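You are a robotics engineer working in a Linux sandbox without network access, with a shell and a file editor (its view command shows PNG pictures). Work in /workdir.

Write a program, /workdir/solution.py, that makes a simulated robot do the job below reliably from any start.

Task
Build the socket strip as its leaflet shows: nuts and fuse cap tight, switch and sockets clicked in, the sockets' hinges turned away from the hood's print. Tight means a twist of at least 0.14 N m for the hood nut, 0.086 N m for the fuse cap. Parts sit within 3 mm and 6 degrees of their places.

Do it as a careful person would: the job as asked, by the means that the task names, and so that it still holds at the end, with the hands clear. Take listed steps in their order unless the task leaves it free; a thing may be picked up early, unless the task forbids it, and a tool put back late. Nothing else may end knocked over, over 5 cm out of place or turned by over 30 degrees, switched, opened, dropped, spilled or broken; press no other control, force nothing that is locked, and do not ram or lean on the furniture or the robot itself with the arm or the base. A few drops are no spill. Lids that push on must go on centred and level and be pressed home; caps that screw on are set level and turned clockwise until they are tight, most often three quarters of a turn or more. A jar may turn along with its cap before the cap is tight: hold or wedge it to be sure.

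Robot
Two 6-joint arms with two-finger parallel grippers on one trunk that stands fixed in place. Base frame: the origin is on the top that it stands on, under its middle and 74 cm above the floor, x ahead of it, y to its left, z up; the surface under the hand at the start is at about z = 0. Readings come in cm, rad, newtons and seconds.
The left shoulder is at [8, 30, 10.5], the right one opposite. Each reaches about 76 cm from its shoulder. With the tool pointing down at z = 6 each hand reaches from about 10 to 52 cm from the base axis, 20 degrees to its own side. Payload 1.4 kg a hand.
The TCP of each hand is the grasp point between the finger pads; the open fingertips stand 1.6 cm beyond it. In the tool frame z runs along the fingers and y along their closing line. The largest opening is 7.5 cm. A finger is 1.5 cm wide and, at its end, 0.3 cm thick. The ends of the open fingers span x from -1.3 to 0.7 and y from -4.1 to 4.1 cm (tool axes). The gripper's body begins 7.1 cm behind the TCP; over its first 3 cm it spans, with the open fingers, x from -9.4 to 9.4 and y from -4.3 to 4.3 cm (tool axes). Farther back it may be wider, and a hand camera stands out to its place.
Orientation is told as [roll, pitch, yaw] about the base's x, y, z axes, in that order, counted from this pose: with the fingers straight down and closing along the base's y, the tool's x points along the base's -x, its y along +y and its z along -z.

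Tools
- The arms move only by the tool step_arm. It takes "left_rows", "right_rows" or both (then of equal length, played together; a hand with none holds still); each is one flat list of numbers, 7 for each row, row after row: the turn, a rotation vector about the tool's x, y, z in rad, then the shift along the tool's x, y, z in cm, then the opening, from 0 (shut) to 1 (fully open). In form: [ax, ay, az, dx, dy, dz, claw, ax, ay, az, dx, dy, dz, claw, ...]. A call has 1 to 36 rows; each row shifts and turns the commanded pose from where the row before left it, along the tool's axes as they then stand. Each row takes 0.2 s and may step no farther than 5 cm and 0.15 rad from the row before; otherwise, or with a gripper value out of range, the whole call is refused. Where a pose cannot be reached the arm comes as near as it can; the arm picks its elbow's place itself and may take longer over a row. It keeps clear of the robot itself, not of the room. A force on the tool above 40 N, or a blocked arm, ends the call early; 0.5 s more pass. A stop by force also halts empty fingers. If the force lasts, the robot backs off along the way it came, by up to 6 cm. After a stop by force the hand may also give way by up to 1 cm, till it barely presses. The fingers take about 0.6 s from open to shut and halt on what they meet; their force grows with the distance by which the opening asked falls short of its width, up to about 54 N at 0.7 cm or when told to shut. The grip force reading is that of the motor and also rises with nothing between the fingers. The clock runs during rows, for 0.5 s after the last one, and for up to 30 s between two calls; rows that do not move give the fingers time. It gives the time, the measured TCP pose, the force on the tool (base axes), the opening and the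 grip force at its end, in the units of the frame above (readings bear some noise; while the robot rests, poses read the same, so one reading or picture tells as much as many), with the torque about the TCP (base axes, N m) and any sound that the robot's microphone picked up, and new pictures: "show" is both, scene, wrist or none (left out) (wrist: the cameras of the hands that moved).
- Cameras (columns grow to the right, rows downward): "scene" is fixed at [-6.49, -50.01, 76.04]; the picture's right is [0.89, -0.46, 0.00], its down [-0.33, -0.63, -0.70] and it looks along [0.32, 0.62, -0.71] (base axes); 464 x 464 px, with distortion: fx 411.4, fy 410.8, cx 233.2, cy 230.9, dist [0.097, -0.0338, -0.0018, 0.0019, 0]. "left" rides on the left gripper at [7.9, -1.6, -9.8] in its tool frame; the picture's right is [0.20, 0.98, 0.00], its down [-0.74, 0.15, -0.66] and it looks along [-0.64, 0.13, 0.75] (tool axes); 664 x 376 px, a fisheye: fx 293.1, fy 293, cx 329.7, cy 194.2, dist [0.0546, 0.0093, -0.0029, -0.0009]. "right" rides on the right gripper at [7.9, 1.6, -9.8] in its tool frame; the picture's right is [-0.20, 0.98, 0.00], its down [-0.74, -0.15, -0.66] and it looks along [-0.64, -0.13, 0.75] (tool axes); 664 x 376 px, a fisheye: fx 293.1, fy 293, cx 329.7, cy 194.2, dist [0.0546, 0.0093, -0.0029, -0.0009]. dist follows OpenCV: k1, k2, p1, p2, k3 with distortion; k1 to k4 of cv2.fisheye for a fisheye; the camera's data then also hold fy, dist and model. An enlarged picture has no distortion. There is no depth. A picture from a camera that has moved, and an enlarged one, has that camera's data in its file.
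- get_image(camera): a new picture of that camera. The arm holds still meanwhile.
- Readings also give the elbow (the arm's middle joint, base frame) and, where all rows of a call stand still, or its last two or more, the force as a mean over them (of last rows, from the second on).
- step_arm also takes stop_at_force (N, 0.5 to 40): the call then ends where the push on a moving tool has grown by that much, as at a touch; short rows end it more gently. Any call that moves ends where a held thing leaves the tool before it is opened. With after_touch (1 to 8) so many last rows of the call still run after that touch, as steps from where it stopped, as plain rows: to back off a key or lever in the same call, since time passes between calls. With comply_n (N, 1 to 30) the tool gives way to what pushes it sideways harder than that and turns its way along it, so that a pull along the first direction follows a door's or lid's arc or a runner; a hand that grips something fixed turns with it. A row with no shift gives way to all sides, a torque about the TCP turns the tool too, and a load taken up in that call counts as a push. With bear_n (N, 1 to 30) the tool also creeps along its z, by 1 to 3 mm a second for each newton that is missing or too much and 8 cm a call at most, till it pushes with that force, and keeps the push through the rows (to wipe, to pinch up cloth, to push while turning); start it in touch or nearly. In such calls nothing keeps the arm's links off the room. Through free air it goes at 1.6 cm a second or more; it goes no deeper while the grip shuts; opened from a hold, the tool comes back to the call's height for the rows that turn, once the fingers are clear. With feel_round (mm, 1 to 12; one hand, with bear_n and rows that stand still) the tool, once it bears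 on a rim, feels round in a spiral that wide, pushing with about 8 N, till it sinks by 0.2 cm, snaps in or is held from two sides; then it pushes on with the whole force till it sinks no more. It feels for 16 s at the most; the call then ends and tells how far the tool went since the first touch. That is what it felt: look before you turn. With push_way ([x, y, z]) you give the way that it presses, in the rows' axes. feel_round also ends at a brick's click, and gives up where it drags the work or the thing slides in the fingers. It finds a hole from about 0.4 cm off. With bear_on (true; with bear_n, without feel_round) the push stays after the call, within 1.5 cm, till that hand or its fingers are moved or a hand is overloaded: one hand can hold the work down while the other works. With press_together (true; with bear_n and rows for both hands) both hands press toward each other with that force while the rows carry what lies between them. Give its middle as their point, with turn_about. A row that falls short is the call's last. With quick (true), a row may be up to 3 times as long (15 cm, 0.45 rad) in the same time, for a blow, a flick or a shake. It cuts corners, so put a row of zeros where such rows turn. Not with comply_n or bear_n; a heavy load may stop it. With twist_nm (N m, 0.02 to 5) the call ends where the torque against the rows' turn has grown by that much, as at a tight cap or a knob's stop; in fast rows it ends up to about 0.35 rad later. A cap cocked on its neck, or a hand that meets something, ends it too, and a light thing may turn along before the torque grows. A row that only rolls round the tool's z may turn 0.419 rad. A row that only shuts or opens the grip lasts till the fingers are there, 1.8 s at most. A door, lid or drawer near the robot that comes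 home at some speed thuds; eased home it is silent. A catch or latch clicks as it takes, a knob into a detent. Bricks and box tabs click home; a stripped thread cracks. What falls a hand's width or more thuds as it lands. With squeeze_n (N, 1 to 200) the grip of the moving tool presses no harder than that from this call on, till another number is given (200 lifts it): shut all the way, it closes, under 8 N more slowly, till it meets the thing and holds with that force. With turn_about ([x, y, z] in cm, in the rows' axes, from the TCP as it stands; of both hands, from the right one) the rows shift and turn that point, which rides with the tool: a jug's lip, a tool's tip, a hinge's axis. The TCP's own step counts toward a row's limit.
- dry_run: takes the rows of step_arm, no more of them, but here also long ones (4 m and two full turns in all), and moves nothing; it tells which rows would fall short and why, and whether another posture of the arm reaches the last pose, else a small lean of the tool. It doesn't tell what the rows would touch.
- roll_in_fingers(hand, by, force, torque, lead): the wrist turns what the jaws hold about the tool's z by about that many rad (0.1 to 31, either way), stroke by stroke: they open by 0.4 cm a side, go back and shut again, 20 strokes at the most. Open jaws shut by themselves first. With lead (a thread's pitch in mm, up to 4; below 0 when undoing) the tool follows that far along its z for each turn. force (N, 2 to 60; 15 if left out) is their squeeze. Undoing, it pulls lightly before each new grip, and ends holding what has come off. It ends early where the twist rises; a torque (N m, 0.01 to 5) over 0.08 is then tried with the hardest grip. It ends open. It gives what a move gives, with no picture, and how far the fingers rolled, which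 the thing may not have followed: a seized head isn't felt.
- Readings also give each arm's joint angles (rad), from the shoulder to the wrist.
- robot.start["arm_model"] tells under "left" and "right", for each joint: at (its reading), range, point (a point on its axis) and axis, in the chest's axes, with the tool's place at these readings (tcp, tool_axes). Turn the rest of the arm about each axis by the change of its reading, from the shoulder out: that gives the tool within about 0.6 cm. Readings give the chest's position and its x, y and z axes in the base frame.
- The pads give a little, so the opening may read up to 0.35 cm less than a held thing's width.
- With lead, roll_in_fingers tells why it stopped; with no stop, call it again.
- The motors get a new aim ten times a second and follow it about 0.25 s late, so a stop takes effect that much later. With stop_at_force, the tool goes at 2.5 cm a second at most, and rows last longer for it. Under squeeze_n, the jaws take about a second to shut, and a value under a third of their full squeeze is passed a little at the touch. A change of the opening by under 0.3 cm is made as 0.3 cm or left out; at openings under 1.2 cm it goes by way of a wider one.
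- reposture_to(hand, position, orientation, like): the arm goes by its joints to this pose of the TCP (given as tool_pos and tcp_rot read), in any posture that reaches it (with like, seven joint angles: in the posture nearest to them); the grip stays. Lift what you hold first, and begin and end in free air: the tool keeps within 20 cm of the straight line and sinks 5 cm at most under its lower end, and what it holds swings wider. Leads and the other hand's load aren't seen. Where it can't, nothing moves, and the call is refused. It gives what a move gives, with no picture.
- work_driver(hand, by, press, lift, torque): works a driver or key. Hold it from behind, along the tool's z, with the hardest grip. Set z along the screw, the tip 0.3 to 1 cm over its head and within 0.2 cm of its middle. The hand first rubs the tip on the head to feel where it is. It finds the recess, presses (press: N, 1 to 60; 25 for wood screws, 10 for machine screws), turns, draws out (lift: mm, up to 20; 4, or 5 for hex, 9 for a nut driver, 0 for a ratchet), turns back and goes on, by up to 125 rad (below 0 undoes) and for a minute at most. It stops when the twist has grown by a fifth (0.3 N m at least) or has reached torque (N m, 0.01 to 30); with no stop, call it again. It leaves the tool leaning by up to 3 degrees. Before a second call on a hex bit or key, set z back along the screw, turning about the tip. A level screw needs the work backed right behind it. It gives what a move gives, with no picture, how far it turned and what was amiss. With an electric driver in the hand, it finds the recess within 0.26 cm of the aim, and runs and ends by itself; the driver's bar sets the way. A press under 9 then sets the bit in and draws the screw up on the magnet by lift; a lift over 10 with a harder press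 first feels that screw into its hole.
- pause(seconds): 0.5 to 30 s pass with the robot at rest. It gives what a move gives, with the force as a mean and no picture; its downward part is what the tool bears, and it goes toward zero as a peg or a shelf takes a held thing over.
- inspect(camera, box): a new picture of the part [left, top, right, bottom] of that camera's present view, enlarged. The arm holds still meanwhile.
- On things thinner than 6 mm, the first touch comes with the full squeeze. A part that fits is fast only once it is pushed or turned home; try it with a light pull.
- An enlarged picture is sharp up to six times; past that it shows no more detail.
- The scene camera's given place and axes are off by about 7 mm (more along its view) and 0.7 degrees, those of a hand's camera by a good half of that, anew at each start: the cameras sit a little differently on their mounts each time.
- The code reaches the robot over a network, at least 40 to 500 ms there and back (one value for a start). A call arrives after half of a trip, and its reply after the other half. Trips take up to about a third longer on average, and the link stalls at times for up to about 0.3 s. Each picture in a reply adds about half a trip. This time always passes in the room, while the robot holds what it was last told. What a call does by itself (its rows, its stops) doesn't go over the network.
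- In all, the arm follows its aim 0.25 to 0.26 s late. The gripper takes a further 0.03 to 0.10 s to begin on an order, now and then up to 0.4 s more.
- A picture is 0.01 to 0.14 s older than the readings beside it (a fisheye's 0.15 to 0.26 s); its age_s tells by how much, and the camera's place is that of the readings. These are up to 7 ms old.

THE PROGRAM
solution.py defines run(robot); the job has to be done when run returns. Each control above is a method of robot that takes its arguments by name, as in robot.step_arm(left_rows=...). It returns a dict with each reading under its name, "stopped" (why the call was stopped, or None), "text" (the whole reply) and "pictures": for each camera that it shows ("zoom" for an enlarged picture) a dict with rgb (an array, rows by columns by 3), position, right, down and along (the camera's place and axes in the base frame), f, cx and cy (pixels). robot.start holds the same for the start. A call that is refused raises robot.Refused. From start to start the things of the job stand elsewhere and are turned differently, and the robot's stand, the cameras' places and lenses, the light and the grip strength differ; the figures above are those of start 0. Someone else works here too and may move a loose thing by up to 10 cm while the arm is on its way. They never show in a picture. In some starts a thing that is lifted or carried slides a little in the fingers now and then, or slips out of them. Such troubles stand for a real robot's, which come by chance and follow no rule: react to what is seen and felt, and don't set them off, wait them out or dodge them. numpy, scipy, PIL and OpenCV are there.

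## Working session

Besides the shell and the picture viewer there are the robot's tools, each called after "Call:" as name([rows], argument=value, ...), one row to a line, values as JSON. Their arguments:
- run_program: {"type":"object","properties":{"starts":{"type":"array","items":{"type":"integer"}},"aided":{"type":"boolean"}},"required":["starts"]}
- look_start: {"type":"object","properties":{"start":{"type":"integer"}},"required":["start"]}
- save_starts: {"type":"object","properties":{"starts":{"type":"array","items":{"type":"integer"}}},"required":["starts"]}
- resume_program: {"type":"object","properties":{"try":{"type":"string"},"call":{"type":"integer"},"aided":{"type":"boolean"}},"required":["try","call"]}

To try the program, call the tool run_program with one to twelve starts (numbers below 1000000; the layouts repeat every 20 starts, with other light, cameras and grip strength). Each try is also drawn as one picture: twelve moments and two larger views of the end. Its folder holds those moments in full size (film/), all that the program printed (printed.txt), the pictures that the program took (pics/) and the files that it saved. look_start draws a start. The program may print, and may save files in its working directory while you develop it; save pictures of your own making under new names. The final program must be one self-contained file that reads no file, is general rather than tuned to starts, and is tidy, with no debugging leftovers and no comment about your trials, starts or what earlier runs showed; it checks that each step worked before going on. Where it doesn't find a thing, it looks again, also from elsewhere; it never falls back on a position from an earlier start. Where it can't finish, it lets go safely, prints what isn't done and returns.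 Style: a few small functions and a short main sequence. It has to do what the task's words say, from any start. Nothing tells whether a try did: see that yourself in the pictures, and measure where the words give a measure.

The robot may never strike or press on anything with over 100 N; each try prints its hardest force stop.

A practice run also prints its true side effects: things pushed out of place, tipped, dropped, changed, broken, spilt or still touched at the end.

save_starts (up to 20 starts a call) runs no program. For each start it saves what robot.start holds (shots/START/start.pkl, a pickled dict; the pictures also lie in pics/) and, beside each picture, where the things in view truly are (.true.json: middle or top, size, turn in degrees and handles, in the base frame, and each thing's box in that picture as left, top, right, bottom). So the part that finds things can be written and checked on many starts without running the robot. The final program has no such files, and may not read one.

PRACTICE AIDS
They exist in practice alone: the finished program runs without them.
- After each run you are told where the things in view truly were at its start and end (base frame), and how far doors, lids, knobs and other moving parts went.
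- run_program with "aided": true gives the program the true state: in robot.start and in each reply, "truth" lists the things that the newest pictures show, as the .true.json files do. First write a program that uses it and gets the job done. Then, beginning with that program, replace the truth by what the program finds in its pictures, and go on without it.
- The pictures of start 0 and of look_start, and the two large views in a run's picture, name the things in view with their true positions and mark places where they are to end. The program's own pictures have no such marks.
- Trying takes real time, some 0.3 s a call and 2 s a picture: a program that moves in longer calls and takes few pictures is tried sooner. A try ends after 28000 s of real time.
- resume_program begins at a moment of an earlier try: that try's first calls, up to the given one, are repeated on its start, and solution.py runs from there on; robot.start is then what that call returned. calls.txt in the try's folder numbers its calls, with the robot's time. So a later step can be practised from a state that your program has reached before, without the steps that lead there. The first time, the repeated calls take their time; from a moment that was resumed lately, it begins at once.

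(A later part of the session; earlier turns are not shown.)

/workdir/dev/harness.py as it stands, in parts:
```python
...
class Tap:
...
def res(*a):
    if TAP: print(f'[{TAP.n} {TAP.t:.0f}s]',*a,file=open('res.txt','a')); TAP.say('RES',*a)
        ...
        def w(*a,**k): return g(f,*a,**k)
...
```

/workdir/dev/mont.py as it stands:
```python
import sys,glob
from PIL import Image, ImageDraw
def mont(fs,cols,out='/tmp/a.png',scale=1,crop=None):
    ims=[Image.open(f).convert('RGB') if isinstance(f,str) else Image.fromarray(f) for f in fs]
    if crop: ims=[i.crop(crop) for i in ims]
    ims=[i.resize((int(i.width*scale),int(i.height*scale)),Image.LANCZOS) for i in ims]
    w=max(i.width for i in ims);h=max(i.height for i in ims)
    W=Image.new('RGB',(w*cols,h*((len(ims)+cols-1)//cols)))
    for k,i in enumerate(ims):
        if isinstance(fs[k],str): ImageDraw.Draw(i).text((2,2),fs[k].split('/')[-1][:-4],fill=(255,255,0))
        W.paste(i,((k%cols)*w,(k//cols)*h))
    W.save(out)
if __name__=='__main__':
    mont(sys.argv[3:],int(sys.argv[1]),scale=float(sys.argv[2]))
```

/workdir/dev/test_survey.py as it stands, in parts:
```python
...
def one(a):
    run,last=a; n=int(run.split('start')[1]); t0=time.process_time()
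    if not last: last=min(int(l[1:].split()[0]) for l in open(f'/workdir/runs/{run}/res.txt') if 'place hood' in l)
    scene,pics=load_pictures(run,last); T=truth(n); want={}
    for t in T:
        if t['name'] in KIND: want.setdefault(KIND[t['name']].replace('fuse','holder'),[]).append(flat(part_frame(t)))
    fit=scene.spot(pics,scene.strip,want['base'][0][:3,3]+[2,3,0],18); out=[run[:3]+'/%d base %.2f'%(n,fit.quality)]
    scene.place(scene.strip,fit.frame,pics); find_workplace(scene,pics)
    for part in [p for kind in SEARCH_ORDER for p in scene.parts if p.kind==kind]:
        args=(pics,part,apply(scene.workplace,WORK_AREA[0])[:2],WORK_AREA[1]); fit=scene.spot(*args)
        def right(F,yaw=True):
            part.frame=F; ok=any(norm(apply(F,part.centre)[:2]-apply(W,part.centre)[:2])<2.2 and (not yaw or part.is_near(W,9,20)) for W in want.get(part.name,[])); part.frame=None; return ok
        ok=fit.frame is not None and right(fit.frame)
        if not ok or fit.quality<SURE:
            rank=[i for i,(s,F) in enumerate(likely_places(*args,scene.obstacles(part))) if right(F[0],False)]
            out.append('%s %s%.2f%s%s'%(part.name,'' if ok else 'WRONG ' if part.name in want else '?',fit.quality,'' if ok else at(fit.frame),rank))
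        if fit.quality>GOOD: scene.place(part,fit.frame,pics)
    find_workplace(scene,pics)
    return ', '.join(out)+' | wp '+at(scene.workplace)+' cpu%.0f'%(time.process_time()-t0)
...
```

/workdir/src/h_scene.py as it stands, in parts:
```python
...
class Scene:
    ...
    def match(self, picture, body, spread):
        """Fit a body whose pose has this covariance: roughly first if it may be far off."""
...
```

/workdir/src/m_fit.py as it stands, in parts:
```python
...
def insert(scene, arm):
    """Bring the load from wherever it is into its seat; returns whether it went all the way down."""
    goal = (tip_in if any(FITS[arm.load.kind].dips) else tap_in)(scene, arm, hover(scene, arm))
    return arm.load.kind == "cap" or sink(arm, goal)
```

Call:
run_program(starts=[200,201,204,205,207,208,212,219], aided=true)

```text
start 200: the program ran to its end; ended at 1073 s after 464 calls; force stops 0; side effects: none; picture: runs/038_start200/film.png
truly, at the start (base frame, cm): strip base middle [31.3, 8.7, 2.9], turned -88.0 degrees; brown bus bar middle [21.2, 31.3, 0.7], turned 8.0 degrees; green bus bar middle [26.9, 41.9, 0.7], turned 155.0 degrees; blue bus bar middle [12.4, -0.3, 0.7], turned -77.0 degrees; terminal block middle [38.3, 40.4, 0.8], turned 26.0 degrees; strip gland middle [19.3, -2.5, 1.2], turned -101.0 degrees; strip hood middle [40.9, 8.1, 1.9], turned -93.0 degrees; cartridge fuse middle [34.1, 32.5, 2.0], turned -70.0 degrees; hood nut middle [15.8, -17.5, 0.6], turned 98.0 degrees; hood nut middle [18.2, 16.7, 0.6], turned -29.0 degrees; snap-in socket middle [21.5, -16.2, 1.8], turned 88.0 degrees; snap-in socket middle [31.3, -14.9, 1.8], turned 122.0 degrees; snap-in socket middle [39.4, -18.5, 1.8], turned -104.0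 degrees; rocker switch middle [40.7, 29.2, 1.4], turned -117.0 degrees; fuse cap middle [19.3, -8.6, 0.8], turned -79.0 degrees; rail nut middle [40.3, -30.5, 0.9], turned -90.0 degrees
truly, at the end (base frame, cm): strip base middle [30.4, 8.6, 2.9], turned -85.0 degrees; brown bus bar middle [28.7, 4.2, 1.0], turned -85.0 degrees; green bus bar middle [30.7, 4.4, 1.0], turned 95.0 degrees; blue bus bar middle [32.7, 4.6, 1.0], turned -85.0 degrees; terminal block middle [29.8, 14.8, 1.1], turned -85.0 degrees; strip gland middle [29.0, 24.9, 1.5], turned -175.0 degrees; strip hood middle [30.3, 8.6, 2.2], turned -85.0 degrees; cartridge fuse middle [29.5, 17.9, 4.0], turned -115.0 degrees; hood nut middle [31.6, -5.4, 4.7], turned 130.0 degrees; hood nut middle [29.2, 21.5, 4.7], turned -82.0 degrees; snap-in socket middle [21.5, -16.2, 1.8], turned 88.0 degrees; snap-in socket middle [31.3, -14.9, 1.8], turned 122.0 degrees; snap-in socket middle [39.4, -18.5, 1.8], turned -104.0 degrees; rocker switch middle [40.7, 29.2, 1.4], turned -117.0 degrees; fuse cap middle [19.3, -8.6, 0.8], turned -79.0 degrees; mounting rail middle [29.8, -37.0, 0.4], turned 0.0 degrees
truly, parts that move: socket lid turns from 0 (shut) to 115 (open) degrees: -0 at the start, -0 to -0 on the way, -0 at the end
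fuse: the fuse has not gone home
fuse: the left fingers missed their grip
fuse: the left fingers missed their grip
fuse: the left fingers missed their grip
fuse: the left fingers missed their grip
Stopped: the fuse could not be fitted. Not fitted: fuse, cap, switch, socket, socket, socket

start 201: the program ran to its end; ended at 1090 s after 477 calls; force stops 0; side effects: none; picture: runs/038_start201/film.png
truly, at the start (base frame, cm): strip base middle [33.9, 15.4, 2.9], turned -88.0 degrees; brown bus bar middle [21.5, 36.0, 0.7], turned 18.0 degrees; green bus bar middle [49.4, 41.6, 0.7], turned 160.0 degrees; blue bus bar middle [29.7, 41.6, 0.7], turned -176.0 degrees; terminal block middle [24.0, 21.5, 0.8], turned 105.0 degrees; strip gland middle [21.6, 5.7, 1.2], turned 4.0 degrees; strip hood middle [43.3, 11.5, 1.9], turned -90.0 degrees; cartridge fuse middle [52.4, 21.5, 2.0], turned -77.0 degrees; hood nut middle [10.4, 2.7, 0.6], turned -179.0 degrees; hood nut middle [15.5, 17.1, 0.6], turned 116.0 degrees; snap-in socket middle [41.2, -11.9, 1.8], turned 130.0 degrees; snap-in socket middle [27.1, -16.4, 1.8], turned -16.0 degrees; snap-in socket middle [50.6, 14.0, 1.8], turned 14.0 degrees; rocker switch middle [30.5, -9.0, 1.4], turned 12.0 degrees; fuse cap middle [51.7, -5.8, 0.8], turned -51.0 degrees; rail nut middle [40.3, -30.5, 0.9], turned -90.0 degrees
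truly, at the end (base frame, cm): strip base middle [32.4, 15.9, 2.9], turned -86.0 degrees; brown bus bar middle [30.6, 11.5, 1.0], turned -86.0 degrees; green bus bar middle [32.7, 11.7, 1.0], turned 93.0 degrees; blue bus bar middle [34.6, 11.8, 1.0], turned 94.0 degrees; terminal block middle [32.0, 22.0, 1.1], turned 94.0 degrees; strip hood middle [32.4, 15.9, 2.2], turned -86.0 degrees; hood nut middle [31.5, 28.8, 4.7], turned -84.0 degrees; hood nut middle [33.3, 1.9, 4.7], turned 172.0 degrees; snap-in socket middle [41.2, -11.9, 1.8], turned 130.0 degrees; snap-in socket middle [27.1, -16.4, 1.8], turned -16.0 degrees; snap-in socket middle [50.6, 14.0, 1.8], turned 14.0 degrees; rocker switch middle [30.5, -9.0, 1.4], turned 12.0 degrees; fuse cap middle [51.7, -5.8, 0.8], turned -51.0 degrees; mounting rail middle [29.8, -37.0, 0.4], turned 0.0 degrees; slide-in gland middle [33.0, -30.5, 1.2], turned -90.0 degrees; earth bar middle [26.3, -27.5, 1.1], turned -90.0 degrees
truly, parts that move: socket lid turns from 0 (shut) to 115 (open) degrees: -0 at the start, -0 to -0 on the way, -0 at the end
fuse: the fuse has not gone home
fuse: the left fingers missed their grip
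fuse: the left fingers missed their grip
fuse: the left fingers missed their grip
fuse: the left fingers missed their grip
Stopped: the fuse could not be fitted. Not fitted: fuse, cap, switch, socket, socket, socket

start 204: the program ran to its end; ended at 1192 s after 505 calls; force stops 0; side effects: none; picture: runs/038_start204/film.png
truly, at the start (base frame, cm): strip base middle [31.8, 21.9, 2.9], turned -103.0 degrees; brown bus bar middle [28.2, 44.5, 0.7], turned -4.0 degrees; green bus bar middle [53.3, 39.6, 0.7], turned -93.0 degrees; blue bus bar middle [28.6, 40.4, 0.7], turned 1.0 degrees; terminal block middle [52.4, 25.7, 0.8], turned -65.0 degrees; strip gland middle [48.0, 43.9, 1.2], turned -70.0 degrees; strip hood middle [44.7, 21.4, 1.9], turned -89.0 degrees; cartridge fuse middle [41.0, 44.7, 2.0], turned -91.0 degrees; hood nut middle [19.3, -7.3, 0.6], turned -107.0 degrees; hood nut middle [49.8, 1.3, 0.6], turned 76.0 degrees; snap-in socket middle [15.8, 3.5, 1.8], turned 177.0 degrees; snap-in socket middle [40.1, -8.3, 1.8], turned 71.0 degrees; rocker switch middle [10.0, 43.6, 1.4], turned -172.0 degrees; fuse cap middle [53.6, 12.9, 0.8], turned -38.0 degrees; rail nut middle [40.3, -20.5, 0.9], turned -90.0 degrees; cover nut middle [46.3, -23.5, 0.7], turned -90.0 degrees
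truly, at the end (base frame, cm): strip base middle [31.8, 21.8, 2.9], turned -94.0 degrees; brown bus bar middle [29.5, 17.7, 1.0], turned -94.0 degrees; green bus bar middle [31.5, 17.5, 1.0], turned -94.0 degrees; blue bus bar middle [33.5, 17.4, 1.0], turned -94.0 degrees; terminal block middle [32.2, 28.0, 1.1], turned -94.0 degrees; strip gland middle [33.0, 38.1, 1.5], turned 176.0 degrees; strip hood middle [31.8, 21.7, 2.2], turned -94.0 degrees; cartridge fuse middle [32.5, 31.1, 4.0], turned 53.0 degrees; hood nut middle [32.8, 34.7, 4.7], turned 119.0 degrees; hood nut middle [30.8, 7.8, 4.7], turned -111.0 degrees; snap-in socket middle [24.6, 0.0, 1.8], turned 76.0 degrees; snap-in socket middle [15.8, 3.5, 1.8], turned 177.0 degrees; snap-in socket middle [40.1, -8.3, 1.8], turned 71.0 degrees; rocker switch middle [10.0, 43.6, 1.4], turned -172.0 degrees; fuse cap middle [53.6, 12.9, 0.8], turned -38.0 degrees; fuse block middle [40.7, 44.5, 0.7], turned -91.0 degrees
truly, parts that move: socket lid turns from 0 (shut) to 115 (open) degrees: -0 at the start, -0 to -0 on the way, -0 at the end; socket lid turns from 0 (shut) to 115 (open) degrees: -0 at the start, -0 to -0 on the way, -0 at the end; socket lid turns from 0 (shut) to 115 (open) degrees: -0 at the start, -0 to -0 on the way, -0 at the end
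block: the left hand does not get to its grip
nut: the strip is not where it was
fuse: the fuse has not gone home
fuse: the left fingers missed their grip
fuse: the left fingers missed their grip
fuse: the left fingers missed their grip
fuse: the left fingers missed their grip
Stopped: the fuse could not be fitted. Not fitted: fuse, cap, switch, socket, socket, socket
ABORTED

start 205: the program ran to its end; ended at 1613 s after 665 calls; force stops 0; side effects: st fuse is still touched; picture: runs/038_start205/film.png
truly, at the start (base frame, cm): strip base middle [32.6, 12.3, 2.9], turned -96.0 degrees; brown bus bar middle [27.4, 35.1, 0.7], turned 22.0 degrees; green bus bar middle [53.5, 37.8, 0.7], turned 92.0 degrees; blue bus bar middle [53.5, 13.2, 0.7], turned 91.0 degrees; terminal block middle [28.9, 43.2, 0.8], turned 63.0 degrees; strip gland middle [18.1, 7.3, 1.2], turned 61.0 degrees; strip hood middle [45.3, 10.7, 1.9], turned -86.0 degrees; cartridge fuse middle [46.2, 30.8, 2.0], turned -85.0 degrees; hood nut middle [22.5, -17.4, 0.6], turned 30.0 degrees; hood nut middle [24.1, 14.3, 0.6], turned 106.0 degrees; snap-in socket middle [12.8, -8.2, 1.8], turned 77.0 degrees; snap-in socket middle [51.4, -14.7, 1.8], turned -39.0 degrees; snap-in socket middle [33.3, -13.9, 1.8], turned 74.0 degrees; rocker switch middle [26.4, -11.8, 1.4], turned 78.0 degrees; fuse cap middle [19.1, 21.7, 0.8], turned 51.0 degrees; rail nut middle [40.3, -30.5, 0.9], turned -90.0 degrees
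truly, at the end (base frame, cm): strip base middle [33.2, 12.5, 2.9], turned -97.0 degrees; brown bus bar middle [30.7, 8.6, 1.0], turned -97.0 degrees; green bus bar middle [32.7, 8.4, 1.0], turned -97.0 degrees; blue bus bar middle [34.6, 8.1, 1.0], turned 83.0 degrees; terminal block middle [34.0, 18.7, 1.1], turned 83.0 degrees; strip hood middle [33.2, 12.5, 2.2], turned -98.0 degrees; cartridge fuse middle [34.4, 22.0, 7.5], turned -99.0 degrees; hood nut middle [31.4, -1.4, 4.7], turned 115.0 degrees; hood nut middle [34.9, 25.4, 4.7], turned 90.0 degrees; snap-in socket middle [12.8, -8.2, 1.8], turned 77.0 degrees; snap-in socket middle [51.4, -14.7, 1.8], turned -39.0 degrees; snap-in socket middle [33.3, -13.9, 1.8], turned 74.0 degrees; rocker switch middle [26.4, -11.8, 1.4], turned 78.0 degrees; fuse cap middle [19.1, 21.7, 0.8], turned 51.0 degrees; fuse block middle [45.9, 30.8, 0.7], turned -85.0 degrees; mounting rail middle [29.8, -37.0, 0.4], turned 0.0 degrees
truly, parts that move: socket lid turns from 0 (shut) to 115 (open) degrees: -0 at the start, -0 to -0 on the way, -0 at the end
hood: the hood does not go down
fuse: the fuse is not to be seen in the fingers
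fuse: the fuse does not enter its seat
fuse: the fuse does not enter its seat
fuse: the fuse does not enter its seat
fuse: the fuse does not enter its seat
Stopped: the fuse could not be fitted. Not fitted: fuse, cap, switch, socket, socket, socket
ABORTED

start 207: the program ran to its end; ended at 765 s after 328 calls; force stops 0; side effects: none; picture: runs/038_start207/film.png
truly, at the start (base frame, cm): strip base middle [32.5, 13.1, 2.9], turned -96.0 degrees; brown bus bar middle [36.0, 41.4, 0.7], turned -119.0 degrees; green bus bar middle [49.3, 40.1, 0.7], turned 13.0 degrees; blue bus bar middle [21.2, 34.0, 0.7], turned 13.0 degrees; terminal block middle [13.4, -5.4, 0.8], turned -16.0 degrees; strip gland middle [22.5, 19.8, 1.2], turned 58.0 degrees; strip hood middle [44.2, 10.9, 1.9], turned -89.0 degrees; cartridge fuse middle [44.4, 30.7, 2.0], turned -100.0 degrees; hood nut middle [18.1, 3.5, 0.6], turned 54.0 degrees; hood nut middle [20.0, 12.6, 0.6], turned 119.0 degrees; snap-in socket middle [38.8, -9.7, 1.8], turned -167.0 degrees; snap-in socket middle [53.1, -17.9, 1.8], turned 68.0 degrees; snap-in socket middle [1.8, -11.6, 1.8], turned -110.0 degrees; rocker switch middle [16.4, -13.0, 1.4], turned 53.0 degrees; fuse cap middle [47.4, -11.4, 0.8], turned -54.0 degrees; rail nut middle [40.3, -30.5, 0.9], turned -90.0 degrees
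truly, at the end (base frame, cm): strip base middle [32.6, 15.1, 2.9], turned -96.0 degrees; brown bus bar middle [30.2, 11.1, 1.0], turned 84.0 degrees; green bus bar middle [32.2, 10.9, 1.0], turned -96.0 degrees; blue bus bar middle [34.2, 10.7, 1.0], turned -96.0 degrees; terminal block middle [26.8, 33.0, 0.8], turned -2.0 degrees; strip gland middle [34.5, 31.4, 1.5], turned 174.0 degrees; strip hood middle [44.2, 10.9, 1.9], turned -89.0 degrees; cartridge fuse middle [44.4, 30.7, 2.0], turned -100.0 degrees; hood nut middle [18.1, 3.5, 0.6], turned 54.0 degrees; hood nut middle [20.0, 12.6, 0.6], turned 119.0 degrees; snap-in socket middle [38.8, -9.7, 1.8], turned -167.0 degrees; snap-in socket middle [53.1, -17.9, 1.8], turned 68.0 degrees; snap-in socket middle [1.8, -11.6, 1.8], turned -110.0 degrees; fuse cap middle [47.4, -11.4, 0.8], turned -54.0 degrees; mounting rail middle [29.8, -37.0, 0.4], turned 0.0 degrees; slide-in gland middle [33.0, -30.5, 1.2], turned -90.0 degrees
truly, parts that move: socket lid turns from 0 (shut) to 115 (open) degrees: -0 at the start, -0 to -0 on the way, -0 at the end
block: the block does not enter its seat
block: the block does not enter its seat
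block: the block does not enter its seat
block: the block does not enter its seat
block: the block does not enter its seat
Stopped: the block could not be fitted. Not fitted: block, hood, nut, nut, fuse, cap, switch, socket, socket, socket

start 208: the program ran to its end; ended at 334 s after 183 calls; force stops 0; side effects: none; picture: runs/038_start208/film.png
truly, at the start (base frame, cm): strip base middle [32.8, 29.9, 2.9], turned -90.0 degrees; brown bus bar middle [31.9, 55.6, 0.7], turned 8.0 degrees; green bus bar middle [28.8, 59.5, 0.7], turned 0.0 degrees; blue bus bar middle [23.1, 50.9, 0.7], turned -5.0 degrees; terminal block middle [13.6, 41.9, 0.8], turned 116.0 degrees; strip gland middle [15.5, 26.2, 1.2], turned 17.0 degrees; strip hood middle [47.6, 30.7, 1.9], turned -90.0 degrees; cartridge fuse middle [44.1, 53.2, 2.0], turned -88.0 degrees; hood nut middle [17.5, -0.6, 0.6], turned -118.0 degrees; hood nut middle [45.6, 4.2, 0.6], turned 142.0 degrees; snap-in socket middle [12.7, 8.0, 1.8], turned -140.0 degrees; snap-in socket middle [37.7, 7.0, 1.8], turned -174.0 degrees; snap-in socket middle [21.9, 14.8, 1.8], turned 84.0 degrees; rocker switch middle [37.6, 63.5, 1.4], turned -108.0 degrees; fuse cap middle [17.7, 32.1, 0.8], turned 5.0 degrees; breaker box cover middle [45.2, -34.0, 3.8], turned -90.0 degrees
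truly, at the end (base frame, cm): strip base middle [32.8, 30.1, 2.9], turned -90.0 degrees; brown bus bar middle [30.8, 25.9, 1.0], turned -90.0 degrees; green bus bar middle [32.8, 26.0, 1.0], turned -90.0 degrees; blue bus bar middle [34.8, 25.9, 1.0], turned -90.0 degrees; terminal block middle [13.6, 41.9, 0.8], turned 116.0 degrees; strip gland middle [15.5, 26.2, 1.2], turned 17.0 degrees; strip hood middle [47.6, 30.7, 1.9], turned -90.0 degrees; cartridge fuse middle [44.1, 53.2, 2.0], turned -88.0 degrees; hood nut middle [17.5, -0.6, 0.6], turned -118.0 degrees; hood nut middle [45.6, 4.2, 0.6], turned 142.0 degrees; snap-in socket middle [12.7, 8.0, 1.8], turned -140.0 degrees; snap-in socket middle [37.7, 7.0, 1.8], turned -174.0 degrees; snap-in socket middle [21.9, 14.8, 1.8], turned 84.0 degrees; rocker switch middle [37.6, 63.5, 1.4], turned -108.0 degrees; fuse cap middle [17.7, 32.1, 0.8], turned 5.0 degrees; breaker box base middle [27.9, -34.0, 4.0], turned -90.0 degrees
truly, parts that move: socket lid turns from 0 (shut) to 115 (open) degrees: -0 at the start, -0 to -0 on the way, -0 at the end
blue bar: the strip is not where it was
gland: no hand can take the gland
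gland: no hand can take the gland
gland: no hand can take the gland
gland: no hand can take the gland
gland: no hand can take the gland
Stopped: the gland could not be fitted. Not fitted: gland, block, hood, nut, nut, fuse, cap, switch, socket, socket, socket
ABORTED

start 212: the program ran to its end; ended at 1143 s after 496 calls; force stops 0; side effects: none; picture: runs/038_start212/film.png
truly, at the start (base frame, cm): strip base middle [31.0, 28.4, 2.9], turned 106.0 degrees; brown bus bar middle [28.8, 55.5, 0.7], turned 0.0 degrees; green bus bar middle [42.6, 60.1, 0.7], turned -6.0 degrees; blue bus bar middle [16.6, 52.7, 0.7], turned -71.0 degrees; terminal block middle [30.3, 50.9, 0.8], turned 32.0 degrees; strip gland middle [9.6, 45.4, 1.2], turned -16.0 degrees; strip hood middle [43.3, 31.5, 1.9], turned -90.0 degrees; cartridge fuse middle [41.6, 51.1, 2.0], turned -104.0 degrees; hood nut middle [53.3, 27.9, 0.6], turned -160.0 degrees; hood nut middle [53.6, 19.1, 0.6], turned -82.0 degrees; snap-in socket middle [17.6, 31.8, 1.8], turned 159.0 degrees; snap-in socket middle [14.0, 20.0, 1.8], turned -178.0 degrees; snap-in socket middle [30.8, 6.8, 1.8], turned -105.0 degrees; rocker switch middle [12.1, 6.5, 1.4], turned -91.0 degrees; fuse cap middle [47.4, 11.9, 0.8], turned 152.0 degrees; breaker box cover middle [45.2, -34.0, 3.8], turned -90.0 degrees
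truly, at the end (base frame, cm): strip base middle [30.3, 29.1, 2.9], turned 107.0 degrees; brown bus bar middle [31.0, 33.6, 1.0], turned -73.0 degrees; green bus bar middle [29.1, 33.0, 1.0], turned -73.0 degrees; blue bus bar middle [27.2, 32.5, 1.0], turned 107.0 degrees; terminal block middle [32.2, 23.1, 1.1], turned -73.0 degrees; strip hood middle [30.3, 29.1, 2.2], turned 107.0 degrees; cartridge fuse middle [33.1, 20.0, 4.0], turned -157.0 degrees; hood nut middle [26.2, 42.4, 4.7], turned 162.0 degrees; hood nut middle [34.1, 16.7, 4.7], turned 176.0 degrees; snap-in socket middle [16.5, 26.6, 1.8], turned 163.0 degrees; snap-in socket middle [14.0, 20.0, 1.8], turned -178.0 degrees; snap-in socket middle [30.8, 6.8, 1.8], turned -105.0 degrees; rocker switch middle [12.1, 6.5, 1.4], turned -91.0 degrees; fuse cap middle [47.4, 11.9, 0.8], turned 152.0 degrees; fuse block middle [41.3, 50.8, 0.7], turned -105.0 degrees; breaker box base middle [27.9, -34.0, 4.0], turned -90.0 degrees
truly, parts that move: socket lid turns from 0 (shut) to 115 (open) degrees: -0 at the start, -0 to -0 on the way, -0 at the end
gland: the left hand does not get to its grip
fuse: the fuse has not gone home
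fuse: the left fingers missed their grip
fuse: the left fingers missed their grip
fuse: the left fingers missed their grip
fuse: the left fingers missed their grip
Stopped: the fuse could not be fitted. Not fitted: fuse, cap, switch, socket, socket, socket
ABORTED

start 219: the program ran to its end; ended at 1521 s after 623 calls; force stops 0; side effects: none; picture: runs/038_start219/film.png
truly, at the start (base frame, cm): strip base middle [26.6, 6.3, 2.9], turned -90.0 degrees; brown bus bar middle [23.1, 30.9, 0.7], turned -3.0 degrees; green bus bar middle [26.0, 35.2, 0.7], turned 0.0 degrees; blue bus bar middle [5.0, 16.2, 0.7], turned 154.0 degrees; terminal block middle [17.3, 0.0, 0.8], turned -137.0 degrees; strip gland middle [45.6, 4.1, 1.2], turned 111.0 degrees; strip hood middle [38.3, 6.5, 1.9], turned -90.0 degrees; cartridge fuse middle [47.4, 27.9, 2.0], turned -73.0 degrees; hood nut middle [14.9, 19.0, 0.6], turned -85.0 degrees; hood nut middle [7.8, -0.6, 0.6], turned -134.0 degrees; snap-in socket middle [18.5, -22.4, 1.8], turned 177.0 degrees; snap-in socket middle [16.2, -13.9, 1.8], turned -93.0 degrees; snap-in socket middle [45.0, -17.8, 1.8], turned 146.0 degrees; rocker switch middle [41.4, 25.6, 1.4], turned 100.0 degrees; fuse cap middle [20.0, 9.5, 0.8], turned -175.0 degrees; rail nut middle [35.3, -29.5, 0.9], turned -90.0 degrees
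truly, at the end (base frame, cm): strip base middle [25.7, 6.1, 2.9], turned -90.0 degrees; brown bus bar middle [23.7, 2.0, 1.0], turned -90.0 degrees; green bus bar middle [25.7, 2.0, 1.0], turned -90.0 degrees; blue bus bar middle [27.7, 2.0, 1.0], turned 90.0 degrees; terminal block middle [25.7, 12.4, 1.1], turned -90.0 degrees; strip gland middle [25.7, 22.5, 1.5], turned -180.0 degrees; strip hood middle [25.7, 6.1, 2.2], turned -90.0 degrees; cartridge fuse middle [25.7, 15.5, 4.0], turned 119.0 degrees; hood nut middle [25.7, 19.1, 4.7], turned -107.0 degrees; hood nut middle [25.7, -7.9, 4.7], turned -114.0 degrees; snap-in socket middle [18.5, -22.4, 1.8], turned 177.0 degrees; snap-in socket middle [16.2, -13.9, 1.8], turned -93.0 degrees; snap-in socket middle [45.0, -17.8, 1.8], turned 146.0 degrees; rocker switch middle [41.4, 25.6, 1.4], turned 100.0 degrees; fuse cap middle [20.0, 9.5, 0.8], turned -175.0 degrees; fuse block middle [46.9, 27.9, 0.7], turned -73.0 degrees
truly, parts that move: socket lid turns from 0 (shut) to 115 (open) degrees: -0 at the start, -0 to -0 on the way, -0 at the end
hood: the hood does not enter its seat
fuse: the fuse does not enter its seat
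fuse: the fuse has not gone home
fuse: the left fingers missed their grip
fuse: the left fingers missed their grip
fuse: the left fingers missed their grip
Stopped: the fuse could not be fitted. Not fitted: fuse, cap, switch, socket, socket, socket
ABORTED
```

```bash
cd /workdir; cut -c1-150 runs/038_start200/res.txt
```

```text
[3 3s] fingers left True (+30 +4 +15|-0.3 +0.0 +0.2)
[6 7s] fingers right True (+37 -10 -14|+0.1 -0.3 +0.1)
[6 7s] SEARCH base
[13 23s] place base (31.7 7.9 0.0|-90)
[52 74s] place base (31.7 8.3 0.0|-88)
[52 74s] workplace (54.9 10.8 0.0|0)
[52 74s] place hood (41.1 7.8 0.0|-94)
[52 74s] place socket (31.6 -15.4 0.0|121)
[52 74s] place socket (39.6 -18.7 0.0|-104)
[52 74s] place socket (21.4 -16.4 0.0|87)
[52 74s] place switch (40.8 29.1 0.0|-117)
[52 74s] place block (38.4 40.3 0.0|27)
[52 74s] place cap (19.6 -8.8 0.0|3)
[52 74s] place holder (34.0 32.4 0.0|20)
[52 74s] place brown bar (21.0 31.1 0.0|8)
[52 74s] place green bar (26.4 41.6 0.0|154)
[52 74s] place blue bar (12.4 -0.5 0.0|104)
[52 74s] SEARCH gland
[57 90s] place gland (20.4 -2.9 0.0|-11)
[57 90s] SEARCH nut
[62 101s] place nut (18.3 16.7 0.0|-1)
[62 101s] SEARCH nut
[67 116s] place nut (16.3 -17.5 0.0|-1)
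[67 116s] workplace (54.7 11.4 0.0|0)
[67 116s] ==== CHECKPOINT brown bar
[74 126s] pick brown bar (21.1 31.2 0.0|8) left cost 20.8 yaw 0 tilt 0 lean -16 to (29.7 4.3 0.9|-87)
[79 133s]    grip off (+18 -1 -11|-0.6 +0.1 -0.4) w 0.49
[81 137s]   sight (-25 +2 +162|-0.1 -0.2 +0.2) base [-0.  -0.1] w 0.49
[91 167s]   bar (0, 0) (+6 +11 +1|+4.4 +0.1 -0.0) base [0.  0.1]
[92 170s] ==== CHECKPOINT green bar
[95 175s] pick green bar (26.7 41.8 0.0|155) left cost 0.8 yaw 180 tilt 0 lean 0 to (31.7 4.5 0.9|93)
[100 182s]    grip off (-16 -0 +4|-0.2 -0.3 -0.1) w 0.49
[102 186s]   sight (+17 +9 +137|-1.6 +0.1 -0.1) base [ 0.  -0.1] w 0.49
[112 217s]   bar (0, 0) (+0 +0 +0|-2.5 -0.1 -0.1) base [-0.   0.1]
[113 220s] ==== CHECKPOINT blue bar
[116 224s] pick blue bar (12.6 -0.7 0.0|104) left cost 4.5 yaw 180 tilt 0 lean 0 to (33.6 4.6 0.9|93)
[120 229s]    grip off (-4 -0 +4|+0.2 +0.7 -0.2) w 0.49
[122 232s]   sight (+12 -2 +142|+1.6 +0.0 +0.4) base [-0.1 -0. ] w 0.49
[132 264s]   bar (0, 0) (+2 +0 -5|-0.6 +0.0 -0.1) base [-0.1  0.1]
[133 267s] ==== CHECKPOINT gland
[136 271s] pick gland (20.6 -3.0 0.0|-11) left cost 0.7 yaw 0 tilt 0 lean 0 to (30.4 23.8 2.1|-87)
[140 276s]    grip off (+21 +1 +14|-0.5 +1.6 +0.3) w 2.64
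[142 281s]   sight (+1 -10 +293|+0.5 +0.1 +0.3) base [0.1 0. ] w 2.64
[144 290s]     peck -8 -21 +84 F-0
[145 290s]   sight (-7 +2 +83|-0.7 +0.1 -0.1) base [-0.1 -0. ] w 2.64
[146 294s]     peck -8 +0 +30 F1
[147 298s]     peck -11 -2 -3 F3
[151 303s]   seating (-1 +5 +0|+0.7 -1.6 +0.6) base [-0.1 -0. ]
[151 303s] ==== CHECKPOINT block
[154 309s] pick block (38.3 40.5 0.0|27) left cost 1.0 yaw 0 tilt 0 lean 0 to (30.7 14.9 0.8|-87)
[159 317s]    grip off (+14 +4 +1|+0.5 -1.5 +0.2) w 3.7
[161 322s]   sight (-10 -11 +133|-0.0 +0.0 +0.6) base [-0.1 -0. ] w 3.7
[163 331s]     peck +10 -5 -17 F0
[164 331s]   sight (+10 +1 -10|+0.4 +1.5 -0.7) base [0. 0.] w 3.7
[168 336s]   seating (+5 -1 -7|-0.1 +0.5 -0.9) base [-0.  0.]
[168 336s] ==== CHECKPOINT hood
[171 340s] pick hood (41.0 8.0 0.0|-92) left cost 1.0 yaw 0 tilt 0 lean 0 to (30.9 8.8 2.2|-87)
[177 351s]    grip off (+10 -0 +19|+0.3 -0.3 -0.1) w 5.97
[179 354s]   sight (-15 -809 +576|-0.5 +1.2 +0.3) base [-0.1 -0. ] w 5.97
[182 364s]     peck +6 -1 +188 F4
[183 367s]     peck +8 -3 +189 F4
[184 370s]     peck +2 +3 +191 F5
[185 374s]     peck +10 -10 +191 F5
[186 377s]     peck +8 +4 +188 F3
[187 380s]     peck +1 +3 +174 F4
[188 384s]     peck +16 -12 +192 F6
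[189 387s]     peck +1 +13 +123 F-0
[190 390s]     peck -0 +10 +67 F1
[191 393s]     peck -16 +9 +32 F3
[192 397s]     peck -19 +8 +29 F4
[193 400s]     peck -22 +11 +28 F4
[194 403s]     peck -17 +0 +29 F6
[195 406s]     peck -1 +15 +1 F1
[198 411s] ==== CHECKPOINT nut
[201 414s] pick nut (18.2 16.4 0.0|-3) left cost 0.8 yaw 300 tilt 0 lean 0 to (30.2 21.7 5.8|-27)
[206 422s]    grip off (+12 -15 -20|-0.4 -0.2 -0.3) w 2.02
[208 424s]   sight (-9 -20 +259|-0.7 +0.6 +0.1) base [0.1 0.1] w 2.02
[209 428s]     peck +1 -9 +87 F0
[210 432s]     peck +4 -13 +31 F1
[214 436s]   seating (+5 -7 +30|+0.7 +0.0 -0.5) base [-0.1 -0.1]
[220 455s]     stroke 100..-125 
[226 474s]     stroke 100..-125 
[232 494s]     stroke 100..-125 
[238 512s]     stroke 100..-125 
[239 512s]   seating (-4 -5 +18|+1.0 +1.1 -0.1) base [-0. -0.]
[245 535s]     stroke 100..-125 
[251 556s]     stroke 100..-125 
[257 578s]     stroke 100..-125 
[263 597s]     stroke 100..-125 
[264 597s]   seating (+1 -8 -6|+0.3 -0.3 +0.4) base [-0. -0.]
[270 619s]     stroke 100..-125 
[274 636s]    ! stopped in row 26 (left hand): the torque grew by the amount asked; the commanded pose is now the measured one
[277 639s]     stroke 100..-125 STOP at -81
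[278 639s]   seating (+5 -4 -12|-0.4 +1.1 +0.7) base [0.1 0. ]
[282 650s]    ! stopped in row 5 (left hand): the torque grew by the amount asked; the commanded pose is now the measured one
[285 653s]     stroke 35..-64 STOP at 27
[286 655s] ==== CHECKPOINT nut
[292 663s] pick nut (16.0 -17.6 0.0|-1) right cost 4.3 yaw 90 tilt 0 lean 0 to (31.9 -5.2 5.8|64)
[297 670s]    grip off (+2 +19 -11|-0.2 +0.1 -0.0) w 2.06
[299 674s]   sight (-31 +17 +276|-2.1 -0.4 +0.2) base [-0.  0.] w 2.05
[300 678s]     peck -3 +14 +84 F1
[301 681s]     peck -2 +17 +44 F4
[305 685s]   seating (-3 -2 +55|-3.5 +1.3 +0.9) base [-0.1  0. ]
[309 697s]    ! stopped in row 13 (right hand): the torque grew by the amount asked; the commanded pose is now the measured one
[312 700s]     stroke 160..-65 STOP at 83
[313 700s]   seating (+12 +1 +35|-0.1 -0.1 -0.3) base [ 0.2 -0.1]
[319 719s]     stroke 160..-65 
[325 740s]     stroke 160..-65 
[331 761s]     stroke 160..-65 
[332 761s]   seating (-6 -3 +18|+0.2 +0.6 -0.7) base [-0.1 -0.1]
[336 783s]    ! stopped in row 28 (right hand): the torque grew by the amount asked; the commanded pose is now the measured one
[339 786s]     stroke 160..-65 STOP at -33
[340 786s]   seating (+3 +4 +36|+2.7 +0.4 +0.6) base [-0.   0.1]
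[346 808s]     stroke 160..-65 
[352 830s]     stroke 160..-65 
[358 851s]     stroke 160..-65 
[359 851s]   seating (-3 -3 +2|+0.5 +0.7 -0.4) base [-0.  0.]
[365 874s]     stroke 160..-65 
[371 895s]     stroke 160..-65 
[375 914s]    ! stopped in row 21 (right hand): the torque grew by the amount asked; the commanded pose is now the measured one
[378 916s]     stroke 160..-65 STOP at 23
[379 916s]   seating (+8 -4 -11|+0.9 -0.3 +1.0) base [-0.1 -0.1]
[383 925s]    ! stopped in row 4 (right hand): the torque grew by the amount asked; the commanded pose is now the measured one
[386 928s]     stroke 95..-4 STOP at 93
[387 930s] ==== CHECKPOINT fuse
[391 939s] pick fuse (34.1 32.4 0.4|21) left cost 0.9 yaw 270 tilt 0 lean 0 to (30.0 18.0 5.0|-25)
[398 952s]    grip off (-1 +4 +23|+1.1 +0.1 -0.0) w 0.51
[400 954s]   sight (+29 +85 +339|+0.7 +0.3 +0.1) base [-0.2 -0.2] w 0.51
[401 959s]     peck +32 +27 +266 F7
[402 962s]     peck +9 +26 +266 F6
[403 966s]     peck +11 +23 +267 F7
[404 969s]     peck +6 +18 +188 F1
[405 972s]     peck +8 +27 +111 F1
[409 976s]   seating (-3 +15 +51|-2.8 -0.9 -0.0) base [0.1 0.1]
[409 976s] FAILURE the fuse has not gone home
[409 976s] SEARCH strip
[412 980s] place strip (30.6 8.4 0.0|-85)
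[415 990s] SEARCH fuse
[419 993s] place holder (34.0 32.6 0.0|21)
[419 993s]    ELSEWHERE fuse (29.8 18.1 3.0|-24) -> (34.0 32.6 0.4|21)
[422 1000s] pick fuse (34.0 32.6 0.4|20) left cost 0.9 yaw 270 tilt 0 lean 0 to (29.7 17.7 5.0|-25)
[426 1006s] FAILURE the left fingers missed their grip
[428 1011s] SEARCH strip
[431 1015s] place strip (30.6 8.4 0.0|-85)
[434 1020s] pick fuse (34.0 32.7 0.4|21) left cost 0.9 yaw 270 tilt 0 lean 0 to (29.7 17.8 5.0|-25)
[439 1029s] FAILURE the left fingers missed their grip
[441 1034s] SEARCH strip
[444 1038s] place strip (30.6 8.4 0.0|-85)
[447 1043s] pick fuse (34.0 32.7 0.4|21) left cost 0.9 yaw 270 tilt 0 lean 0 to (29.7 17.8 5.0|-25)
[450 1048s] FAILURE the left fingers missed their grip
[452 1052s] SEARCH strip
[455 1056s] place strip (30.6 8.4 0.0|-85)
[458 1061s] pick fuse (34.0 32.7 0.4|21) left cost 0.9 yaw 270 tilt 0 lean 0 to (29.7 17.8 5.0|-25)
[461 1065s] FAILURE the left fingers missed their grip
[461 1065s] FAILURE the fuse could not be fitted
[464 1073s] END cpu 58
```

```bash
cd /workdir; cat > dev/brief.py <<'E'
# python3 dev/brief.py run [from] [to]: res.txt with pecks and strokes folded
import sys,re
run=sys.argv[1]; a=int(sys.argv[2]) if sys.argv[2:] else 0; b=int(sys.argv[3]) if sys.argv[3:] else 1e9; out=[]
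for l in open(f'/workdir/runs/{run}/res.txt'):
    m=re.match(r'\[(\d+) (\d+)s\] +(.*)',l); n,t,s=int(m[1]),m[2],m[3].strip()
    if not a<=n<=b or 'torque grew' in s: continue
    s=re.sub(r'base \[.*?\]',lambda m:m[0] if max(abs(float(x)) for x in m[0][6:-1].split())>.25 else '',s)
    if s.startswith('peck'): w=s.split(); s=f'{w[1]}{w[2]}:{int(w[3])}'; tag='peck'
    elif s.startswith('stroke'): s='S'+s.split('at ')[1] if 'STOP' in s else '.'; tag='stroke'
    else: tag=None
    if tag and out and out[-1][0]==tag: out[-1][1]+=' '+s
    elif s.startswith('===='): out.append([None,f'== {n} {t}s {s[16:]}'])
    else: out.append([tag,f'{n} '+(tag+' ' if tag else '')+s[:130]])
print('\n'.join(o[1] for o in out))
E
python3 dev/brief.py 038_start205 70 | grep -v "bar\|grip off (+. "
```

```text
74 grip off (-4 +1 +3|+0.7 +0.1 +0.0) w 0.5
76 sight (-69 +39 +159|-0.4 +0.3 +0.2) base [-0.3 -0.3] w 0.5
98 sight (-17 +6 +149|-2.3 -0.2 +0.7)  w 0.5
118 grip off (-7 +2 -8|+0.1 +0.9 -0.1) w 0.5
120 sight (+37 -16 +162|-1.4 +0.2 +0.0)  w 0.5
== 131 265s gland
134 pick gland (17.3 7.8 0.0|152) left cost 0.8 yaw 180 tilt 0 lean 0 to (33.8 27.7 2.1|-96)
139 grip off (-5 +1 +32|-0.1 +0.5 +0.3) w 2.64
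141 sight (+10 +6 +293|+1.1 -0.3 -0.7)  w 2.64
143 peck +13-25:95
144 sight (-8 +3 +89|-0.7 +0.1 -0.5)  w 2.64
145 peck -12+5:30 -10+7:22 -13+7:22 -8-6:21 -6-2:22 -15-3:23 -5-2:21 -5+10:22 -11-6:21 +1+6:23 -12+7:21
159 seating (-2 +4 +6|+0.0 -2.0 +0.0) 
== 159 332s block
162 pick block (28.9 43.5 0.0|63) left cost 3.5 yaw 270 tilt 0 lean 0 to (32.6 18.8 0.8|84)
168 sight (+19 -3 +136|-0.4 +0.3 -0.2)  w 1.71
170 peck -3+12:-9
171 sight (-3 -5 -7|-0.4 -0.5 -0.6)  w 1.71
175 seating (-4 -7 -10|-0.7 +0.6 -0.3) 
== 175 362s hood
178 SEARCH hood
189 place hood (43.0 4.3 0.0|-85)
189 ELSEWHERE hood (45.5 10.7 0.0|-86) -> (43.0 4.3 0.0|-85)
192 pick hood (42.9 4.3 0.0|-85) left cost 1.5 yaw 0 tilt 0 lean 0 to (31.8 12.5 2.2|-95)
198 grip off (-5 -0 +22|+0.4 -0.2 -0.2) w 5.98
200 sight (+160 -798 +565|+0.5 +0.7 -0.2) base [0.1 1.9] w 5.98
203 peck +9+11:178 +13+12:179 +10+11:179 +0-7:154 -3-12:84 -4-16:34 -3-16:33 -4-9:30 +2-18:31 +8-12:31 -1-14:31 +14-24:30 -1-16:26 +5-26:30 +26-17:28 -9-16:31
218 FAILURE the hood does not go down
220 SEARCH base
259 place base (31.8 14.7 0.0|-94)
261 sight (-31 -790 +603|-0.3 +1.2 +1.6)  w 5.98
264 peck -4+1:113 -1-4:50 -5-3:46 -10-4:-1
== 270 579s nut
273 pick nut (24.3 14.3 0.0|4) left cost 0.7 yaw 240 tilt 0 lean 0 to (32.7 27.5 5.8|26)
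277 grip off (-1 -11 -20|-0.0 -0.2 -0.0) w 2.01
279 sight (-6 -20 +288|+0.3 -0.4 +0.3)  w 2.01
280 peck +7-11:151 +11+2:170 -5-3:105 +1-8:56
287 seating (-2 -18 +22|+0.9 -1.2 +1.1) 
293 stroke . . . .
312 seating (-10 -12 +6|+0.5 -0.3 +0.5) 
318 stroke . . . .
337 seating (-12 -15 -20|-0.3 -0.3 +1.1) 
343 stroke . S-62
351 seating (+4 -12 -25|+0.2 +0.0 +0.4) 
358 stroke S44
== 359 833s nut
363 pick nut (22.7 -17.2 0.0|-2) right cost 0.8 yaw 30 tilt 0 lean 0 to (30.6 0.7 5.8|116)
369 grip off (+36 +17 -6|+0.0 -0.1 +0.1) w 2.01
371 sight (+16 +75 +290|-1.4 +1.3 -1.1)  w 2.01
372 peck +11+10:129 -4+9:106 +2+15:75
378 seating (+11 +1 +31|-0.5 -0.6 -0.1) 
385 stroke S135
386 seating (+12 -2 +34|+0.1 -0.1 +0.8) 
393 stroke S-36
394 seating (-6 +3 +55|+2.0 -0.5 +0.1) 
401 stroke S153
402 seating (+6 +3 +29|-1.0 +0.5 -0.9) base [ 1.7 -0.2]
408 stroke .
409 seating (-1 -10 +29|+1.7 -2.0 -0.3) 
416 stroke S-31
417 seating (-2 +9 +56|+2.8 -0.7 -1.2) base [-0.1 -0.3]
424 stroke S134
425 seating (+11 -3 +26|-1.8 +0.2 -0.8) base [ 0.4 -0.1]
431 stroke . .
438 seating (-14 -12 +5|+0.2 -2.3 -0.3) 
444 stroke . . . .
463 seating (-16 -7 -17|+1.7 -1.6 +0.6) 
469 stroke . S-12
477 seating (-7 -11 -15|+0.9 -0.5 -0.3) 
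484 stroke S91
== 485 1154s fuse
489 pick fuse (46.3 31.3 0.4|6) left cost 1.0 yaw 90 tilt 0 lean 0 to (34.3 22.5 5.0|-7)
496 FAILURE the fuse is not to be seen in the fingers
496 SEARCH strip
499 place strip (33.4 12.8 0.0|-97)
501 sight (+15 -13 +329|+0.6 -0.9 -0.7)  w 0.5
502 peck +15+11:260 +15+15:266 +12+14:265 +17+7:264 +20+20:266 -1+12:265 +26+13:267 +0+19:267
511 sight (-11 +35 +311|+0.2 +0.1 +0.5)  w 0.5
512 peck +15+15:262 +20+13:264 +10+16:264 +18+19:263 +26+19:263 +13+15:263 +25+5:262 +2+24:261
521 sight (-8 +24 +335|+0.3 -0.3 +0.3)  w 0.5
522 peck +19+19:261 +5+13:262 +15+18:265 +18+10:262 +18+15:260 +6+14:264 +31+9:264 +15+32:263
532 sight (-15 +30 +343|+0.3 -0.2 -0.1)  w 0.5
532 FAILURE the fuse does not enter its seat
534 SEARCH strip
543 place strip (33.5 12.9 0.0|-97)
545 sight (+13 -39 +381|+0.2 -1.3 -0.6)  w 0.5
546 peck +11+5:259 +9+7:265 +5+12:265 +16+3:265 +27+13:266 +4+12:268 +26+16:266 +9+21:264
556 sight (-7 +39 +336|+0.5 -0.6 +0.4)  w 0.5
557 peck +22+15:263 +27+20:262 +6+27:263 +16+11:261 +30+22:262 +0+20:262 +23+3:263 +9+13:261
566 sight (-3 +29 +344|+0.5 -0.2 +0.1)  w 0.5
567 peck +26+10:262 +10+22:265 +6+18:263 +14+10:265 +16+14:264 +5+11:263 +34+10:264 +5+31:264
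577 sight (-11 +33 +350|+1.4 +0.2 -0.0)  w 0.5
577 FAILURE the fuse does not enter its seat
579 SEARCH strip
588 place strip (33.6 13.0 0.0|-96)
590 sight (+23 -13 +376|+0.8 -1.2 -0.5)  w 0.5
591 peck +9+10:255 +18+12:265 +8+20:265 +23+13:267 +19+20:265 +4+16:265 +19+15:264 +6+24:266
601 sight (-4 +45 +320|+1.0 -0.1 +0.7)  w 0.5
602 peck +16+12:253 +12+21:261 +12+21:262 +16+8:263 +13+17:264 +8+15:264 +25+21:261 +13+22:263
611 sight (-10 +34 +342|+1.0 -0.2 -0.1)  w 0.5
612 peck +27+14:250 +10+27:265 +4+22:267 +20+10:266 +27+13:265 +5+17:264 +18+5:266 +4+19:266
621 sight (-2 +18 +356|+0.6 -0.4 -0.0)  w 0.5
621 FAILURE the fuse does not enter its seat
623 SEARCH strip
632 place strip (33.7 13.2 0.0|-96)
635 sight (+23 +6 +394|+1.1 -1.1 -0.7)  w 0.5
636 peck +25+6:254 +19+18:261 +14+15:260 +14+9:261 +16+22:262 -1+13:261 +41+8:262 +12+28:262
645 sight (-3 +46 +354|+1.0 -0.5 +0.4)  w 0.5
646 peck +17+24:252 +10+17:264 +9+17:264 +16+17:264 +26+22:265 +11+17:265 +29+12:265 +10+29:266
655 sight (-19 +33 +329|+1.3 +0.3 +0.1)  w 0.5
656 peck +10+17:249 +8+10:263 +6+13:266 +15+8:262 +14+20:264 +14+21:262 +18+8:265 +8+20:265
665 sight (-1 +22 +346|+1.0 -0.6 +0.1)  w 0.5
665 FAILURE the fuse does not enter its seat
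665 FAILURE the fuse could not be fitted
665 END cpu 109
```

```bash
cd /workdir; cat dev/show.py; python3 dev/show.py 038_start200 3 1 1 398 400 409
```

```text
# python3 dev/show.py run cols scale gamma n n n ... : pictures of a run's log
exec(open('/workdir/dev/survey.py').read())
run,cols,scale,gamma,*ns=sys.argv[1:]; ns=[int(n) for n in ns]; log=read_log(run); next(log); ims={}
for n,nm,k,r in log:
    if n in ns: ims[n]=(255*(_unpack(r)['pictures']['zoom']['rgb']/255.)**float(gamma)).astype('uint8'); cv2.putText(ims[n],str(n),(4,20),0,.7,(255,255,0),2)
    if n>=max(ns): break
mont([ims[n] for n in ns],int(cols),scale=float(scale))
```

```bash
cd /workdir; python3 - <<'E'
import sys; sys.path.insert(0,'dev')
import cv2,numpy as np,glob
from mont import mont
fs=['038_start200/fit0398','038_start200/fit0400','038_start200/fit0409','038_start205/fit0496','038_start205/fit0501','038_start205/fit0511']
mont([cv2.imread(f'runs/{f}.jpg')[...,::-1] for f in fs],3,scale=1)
E
grep "fit fuse" runs/038_start20[05]/trace.txt | cut -c14- | head -24
```

```text
t200/trace.txt:[398]   fit fuse q=0.44 n=98 d=[-0.01  0.11  0.1 ] [ 1.1  0.1 -0. ]
t200/trace.txt:[400]   fit fuse q=0.49 n=71 d=[-0.03 -0.02  0.01] [-0.1  0.  -0. ]
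t200/trace.txt:[409]   fit fuse q=0.38 n=42 d=[-0.07  0.01  0.21] [-1.9  0.4  0.4]
t200/trace.txt:[409]   fit fuse q=0.49 n=44 d=[-0.03  0.15  0.01] [-2.8 -0.9 -0. ]
t200/trace.txt:[415]   fit fuse q=0.05 n=72 d=[1.2  0.08 1.35] [-0.8  2.2  0.3]
t205/trace.txt:[496]   fit fuse q=0.29 n=100 d=[0.02 0.01 0.02] [ 0.5 -0.1 -0. ]
t205/trace.txt:[496]   fit fuse q=0.25 n=101 d=[ 0.05 -0.06  0.23] [ 4.2  0.6 -0.5]
t205/trace.txt:[501]   fit fuse q=0.46 n=69 d=[-0.    0.01  0.01] [ 0.1 -0.1 -0. ]
t205/trace.txt:[511]   fit fuse q=0.37 n=66 d=[ 0.03  0.02 -0.01] [-0.   0.2  0. ]
t205/trace.txt:[521]   fit fuse q=0.35 n=67 d=[-0.01  0.01  0.  ] [ 0.1 -0.  -0. ]
t205/trace.txt:[531]   fit fuse q=0.29 n=66 d=[-0.01  0.02  0.  ] [0.2 0.  0. ]
t205/trace.txt:[532]   fit fuse q=0.34 n=94 d=[-0.01  0.06 -0.05] [0.9 0.3 0. ]
t205/trace.txt:[532]   fit fuse q=0.28 n=117 d=[ 0.06 -0.27  0.01] [5.1 3.  0.3]
t205/trace.txt:[545]   fit fuse q=0.35 n=70 d=[-0.02 -0.    0.  ] [ 0.2 -0.1 -0. ]
t205/trace.txt:[555]   fit fuse q=0.30 n=67 d=[ 0.02  0.03 -0.01] [0.1 0.2 0. ]
t205/trace.txt:[556]   fit fuse q=0.34 n=95 d=[ 0.01  0.07 -0.05] [ 0.9  0.4 -0. ]
t205/trace.txt:[556]   fit fuse q=0.27 n=115 d=[ 0.08 -0.23 -0.03] [5.  2.8 0.7]
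t205/trace.txt:[566]   fit fuse q=0.36 n=65 d=[0.02 0.04 0.  ] [ 0.1  0.1 -0. ]
t205/trace.txt:[576]   fit fuse q=0.31 n=65 d=[-0.01  0.   -0.  ] [0.1 0.1 0. ]
t205/trace.txt:[577]   fit fuse q=0.36 n=95 d=[-0.01  0.03 -0.04] [ 0.8  0.3 -0. ]
t205/trace.txt:[590]   fit fuse q=0.36 n=69 d=[-0.01 -0.01 -0.01] [ 0.2  0.1 -0. ]
t205/trace.txt:[600]   fit fuse q=0.31 n=68 d=[ 0.    0.02 -0.  ] [0.1 0.1 0. ]
t205/trace.txt:[601]   fit fuse q=0.35 n=96 d=[-0.    0.04 -0.04] [0.5 0.3 0. ]
t205/trace.txt:[611]   fit fuse q=0.38 n=65 d=[-0.    0.01 -0.  ] [0.2 0.  0. ]
```

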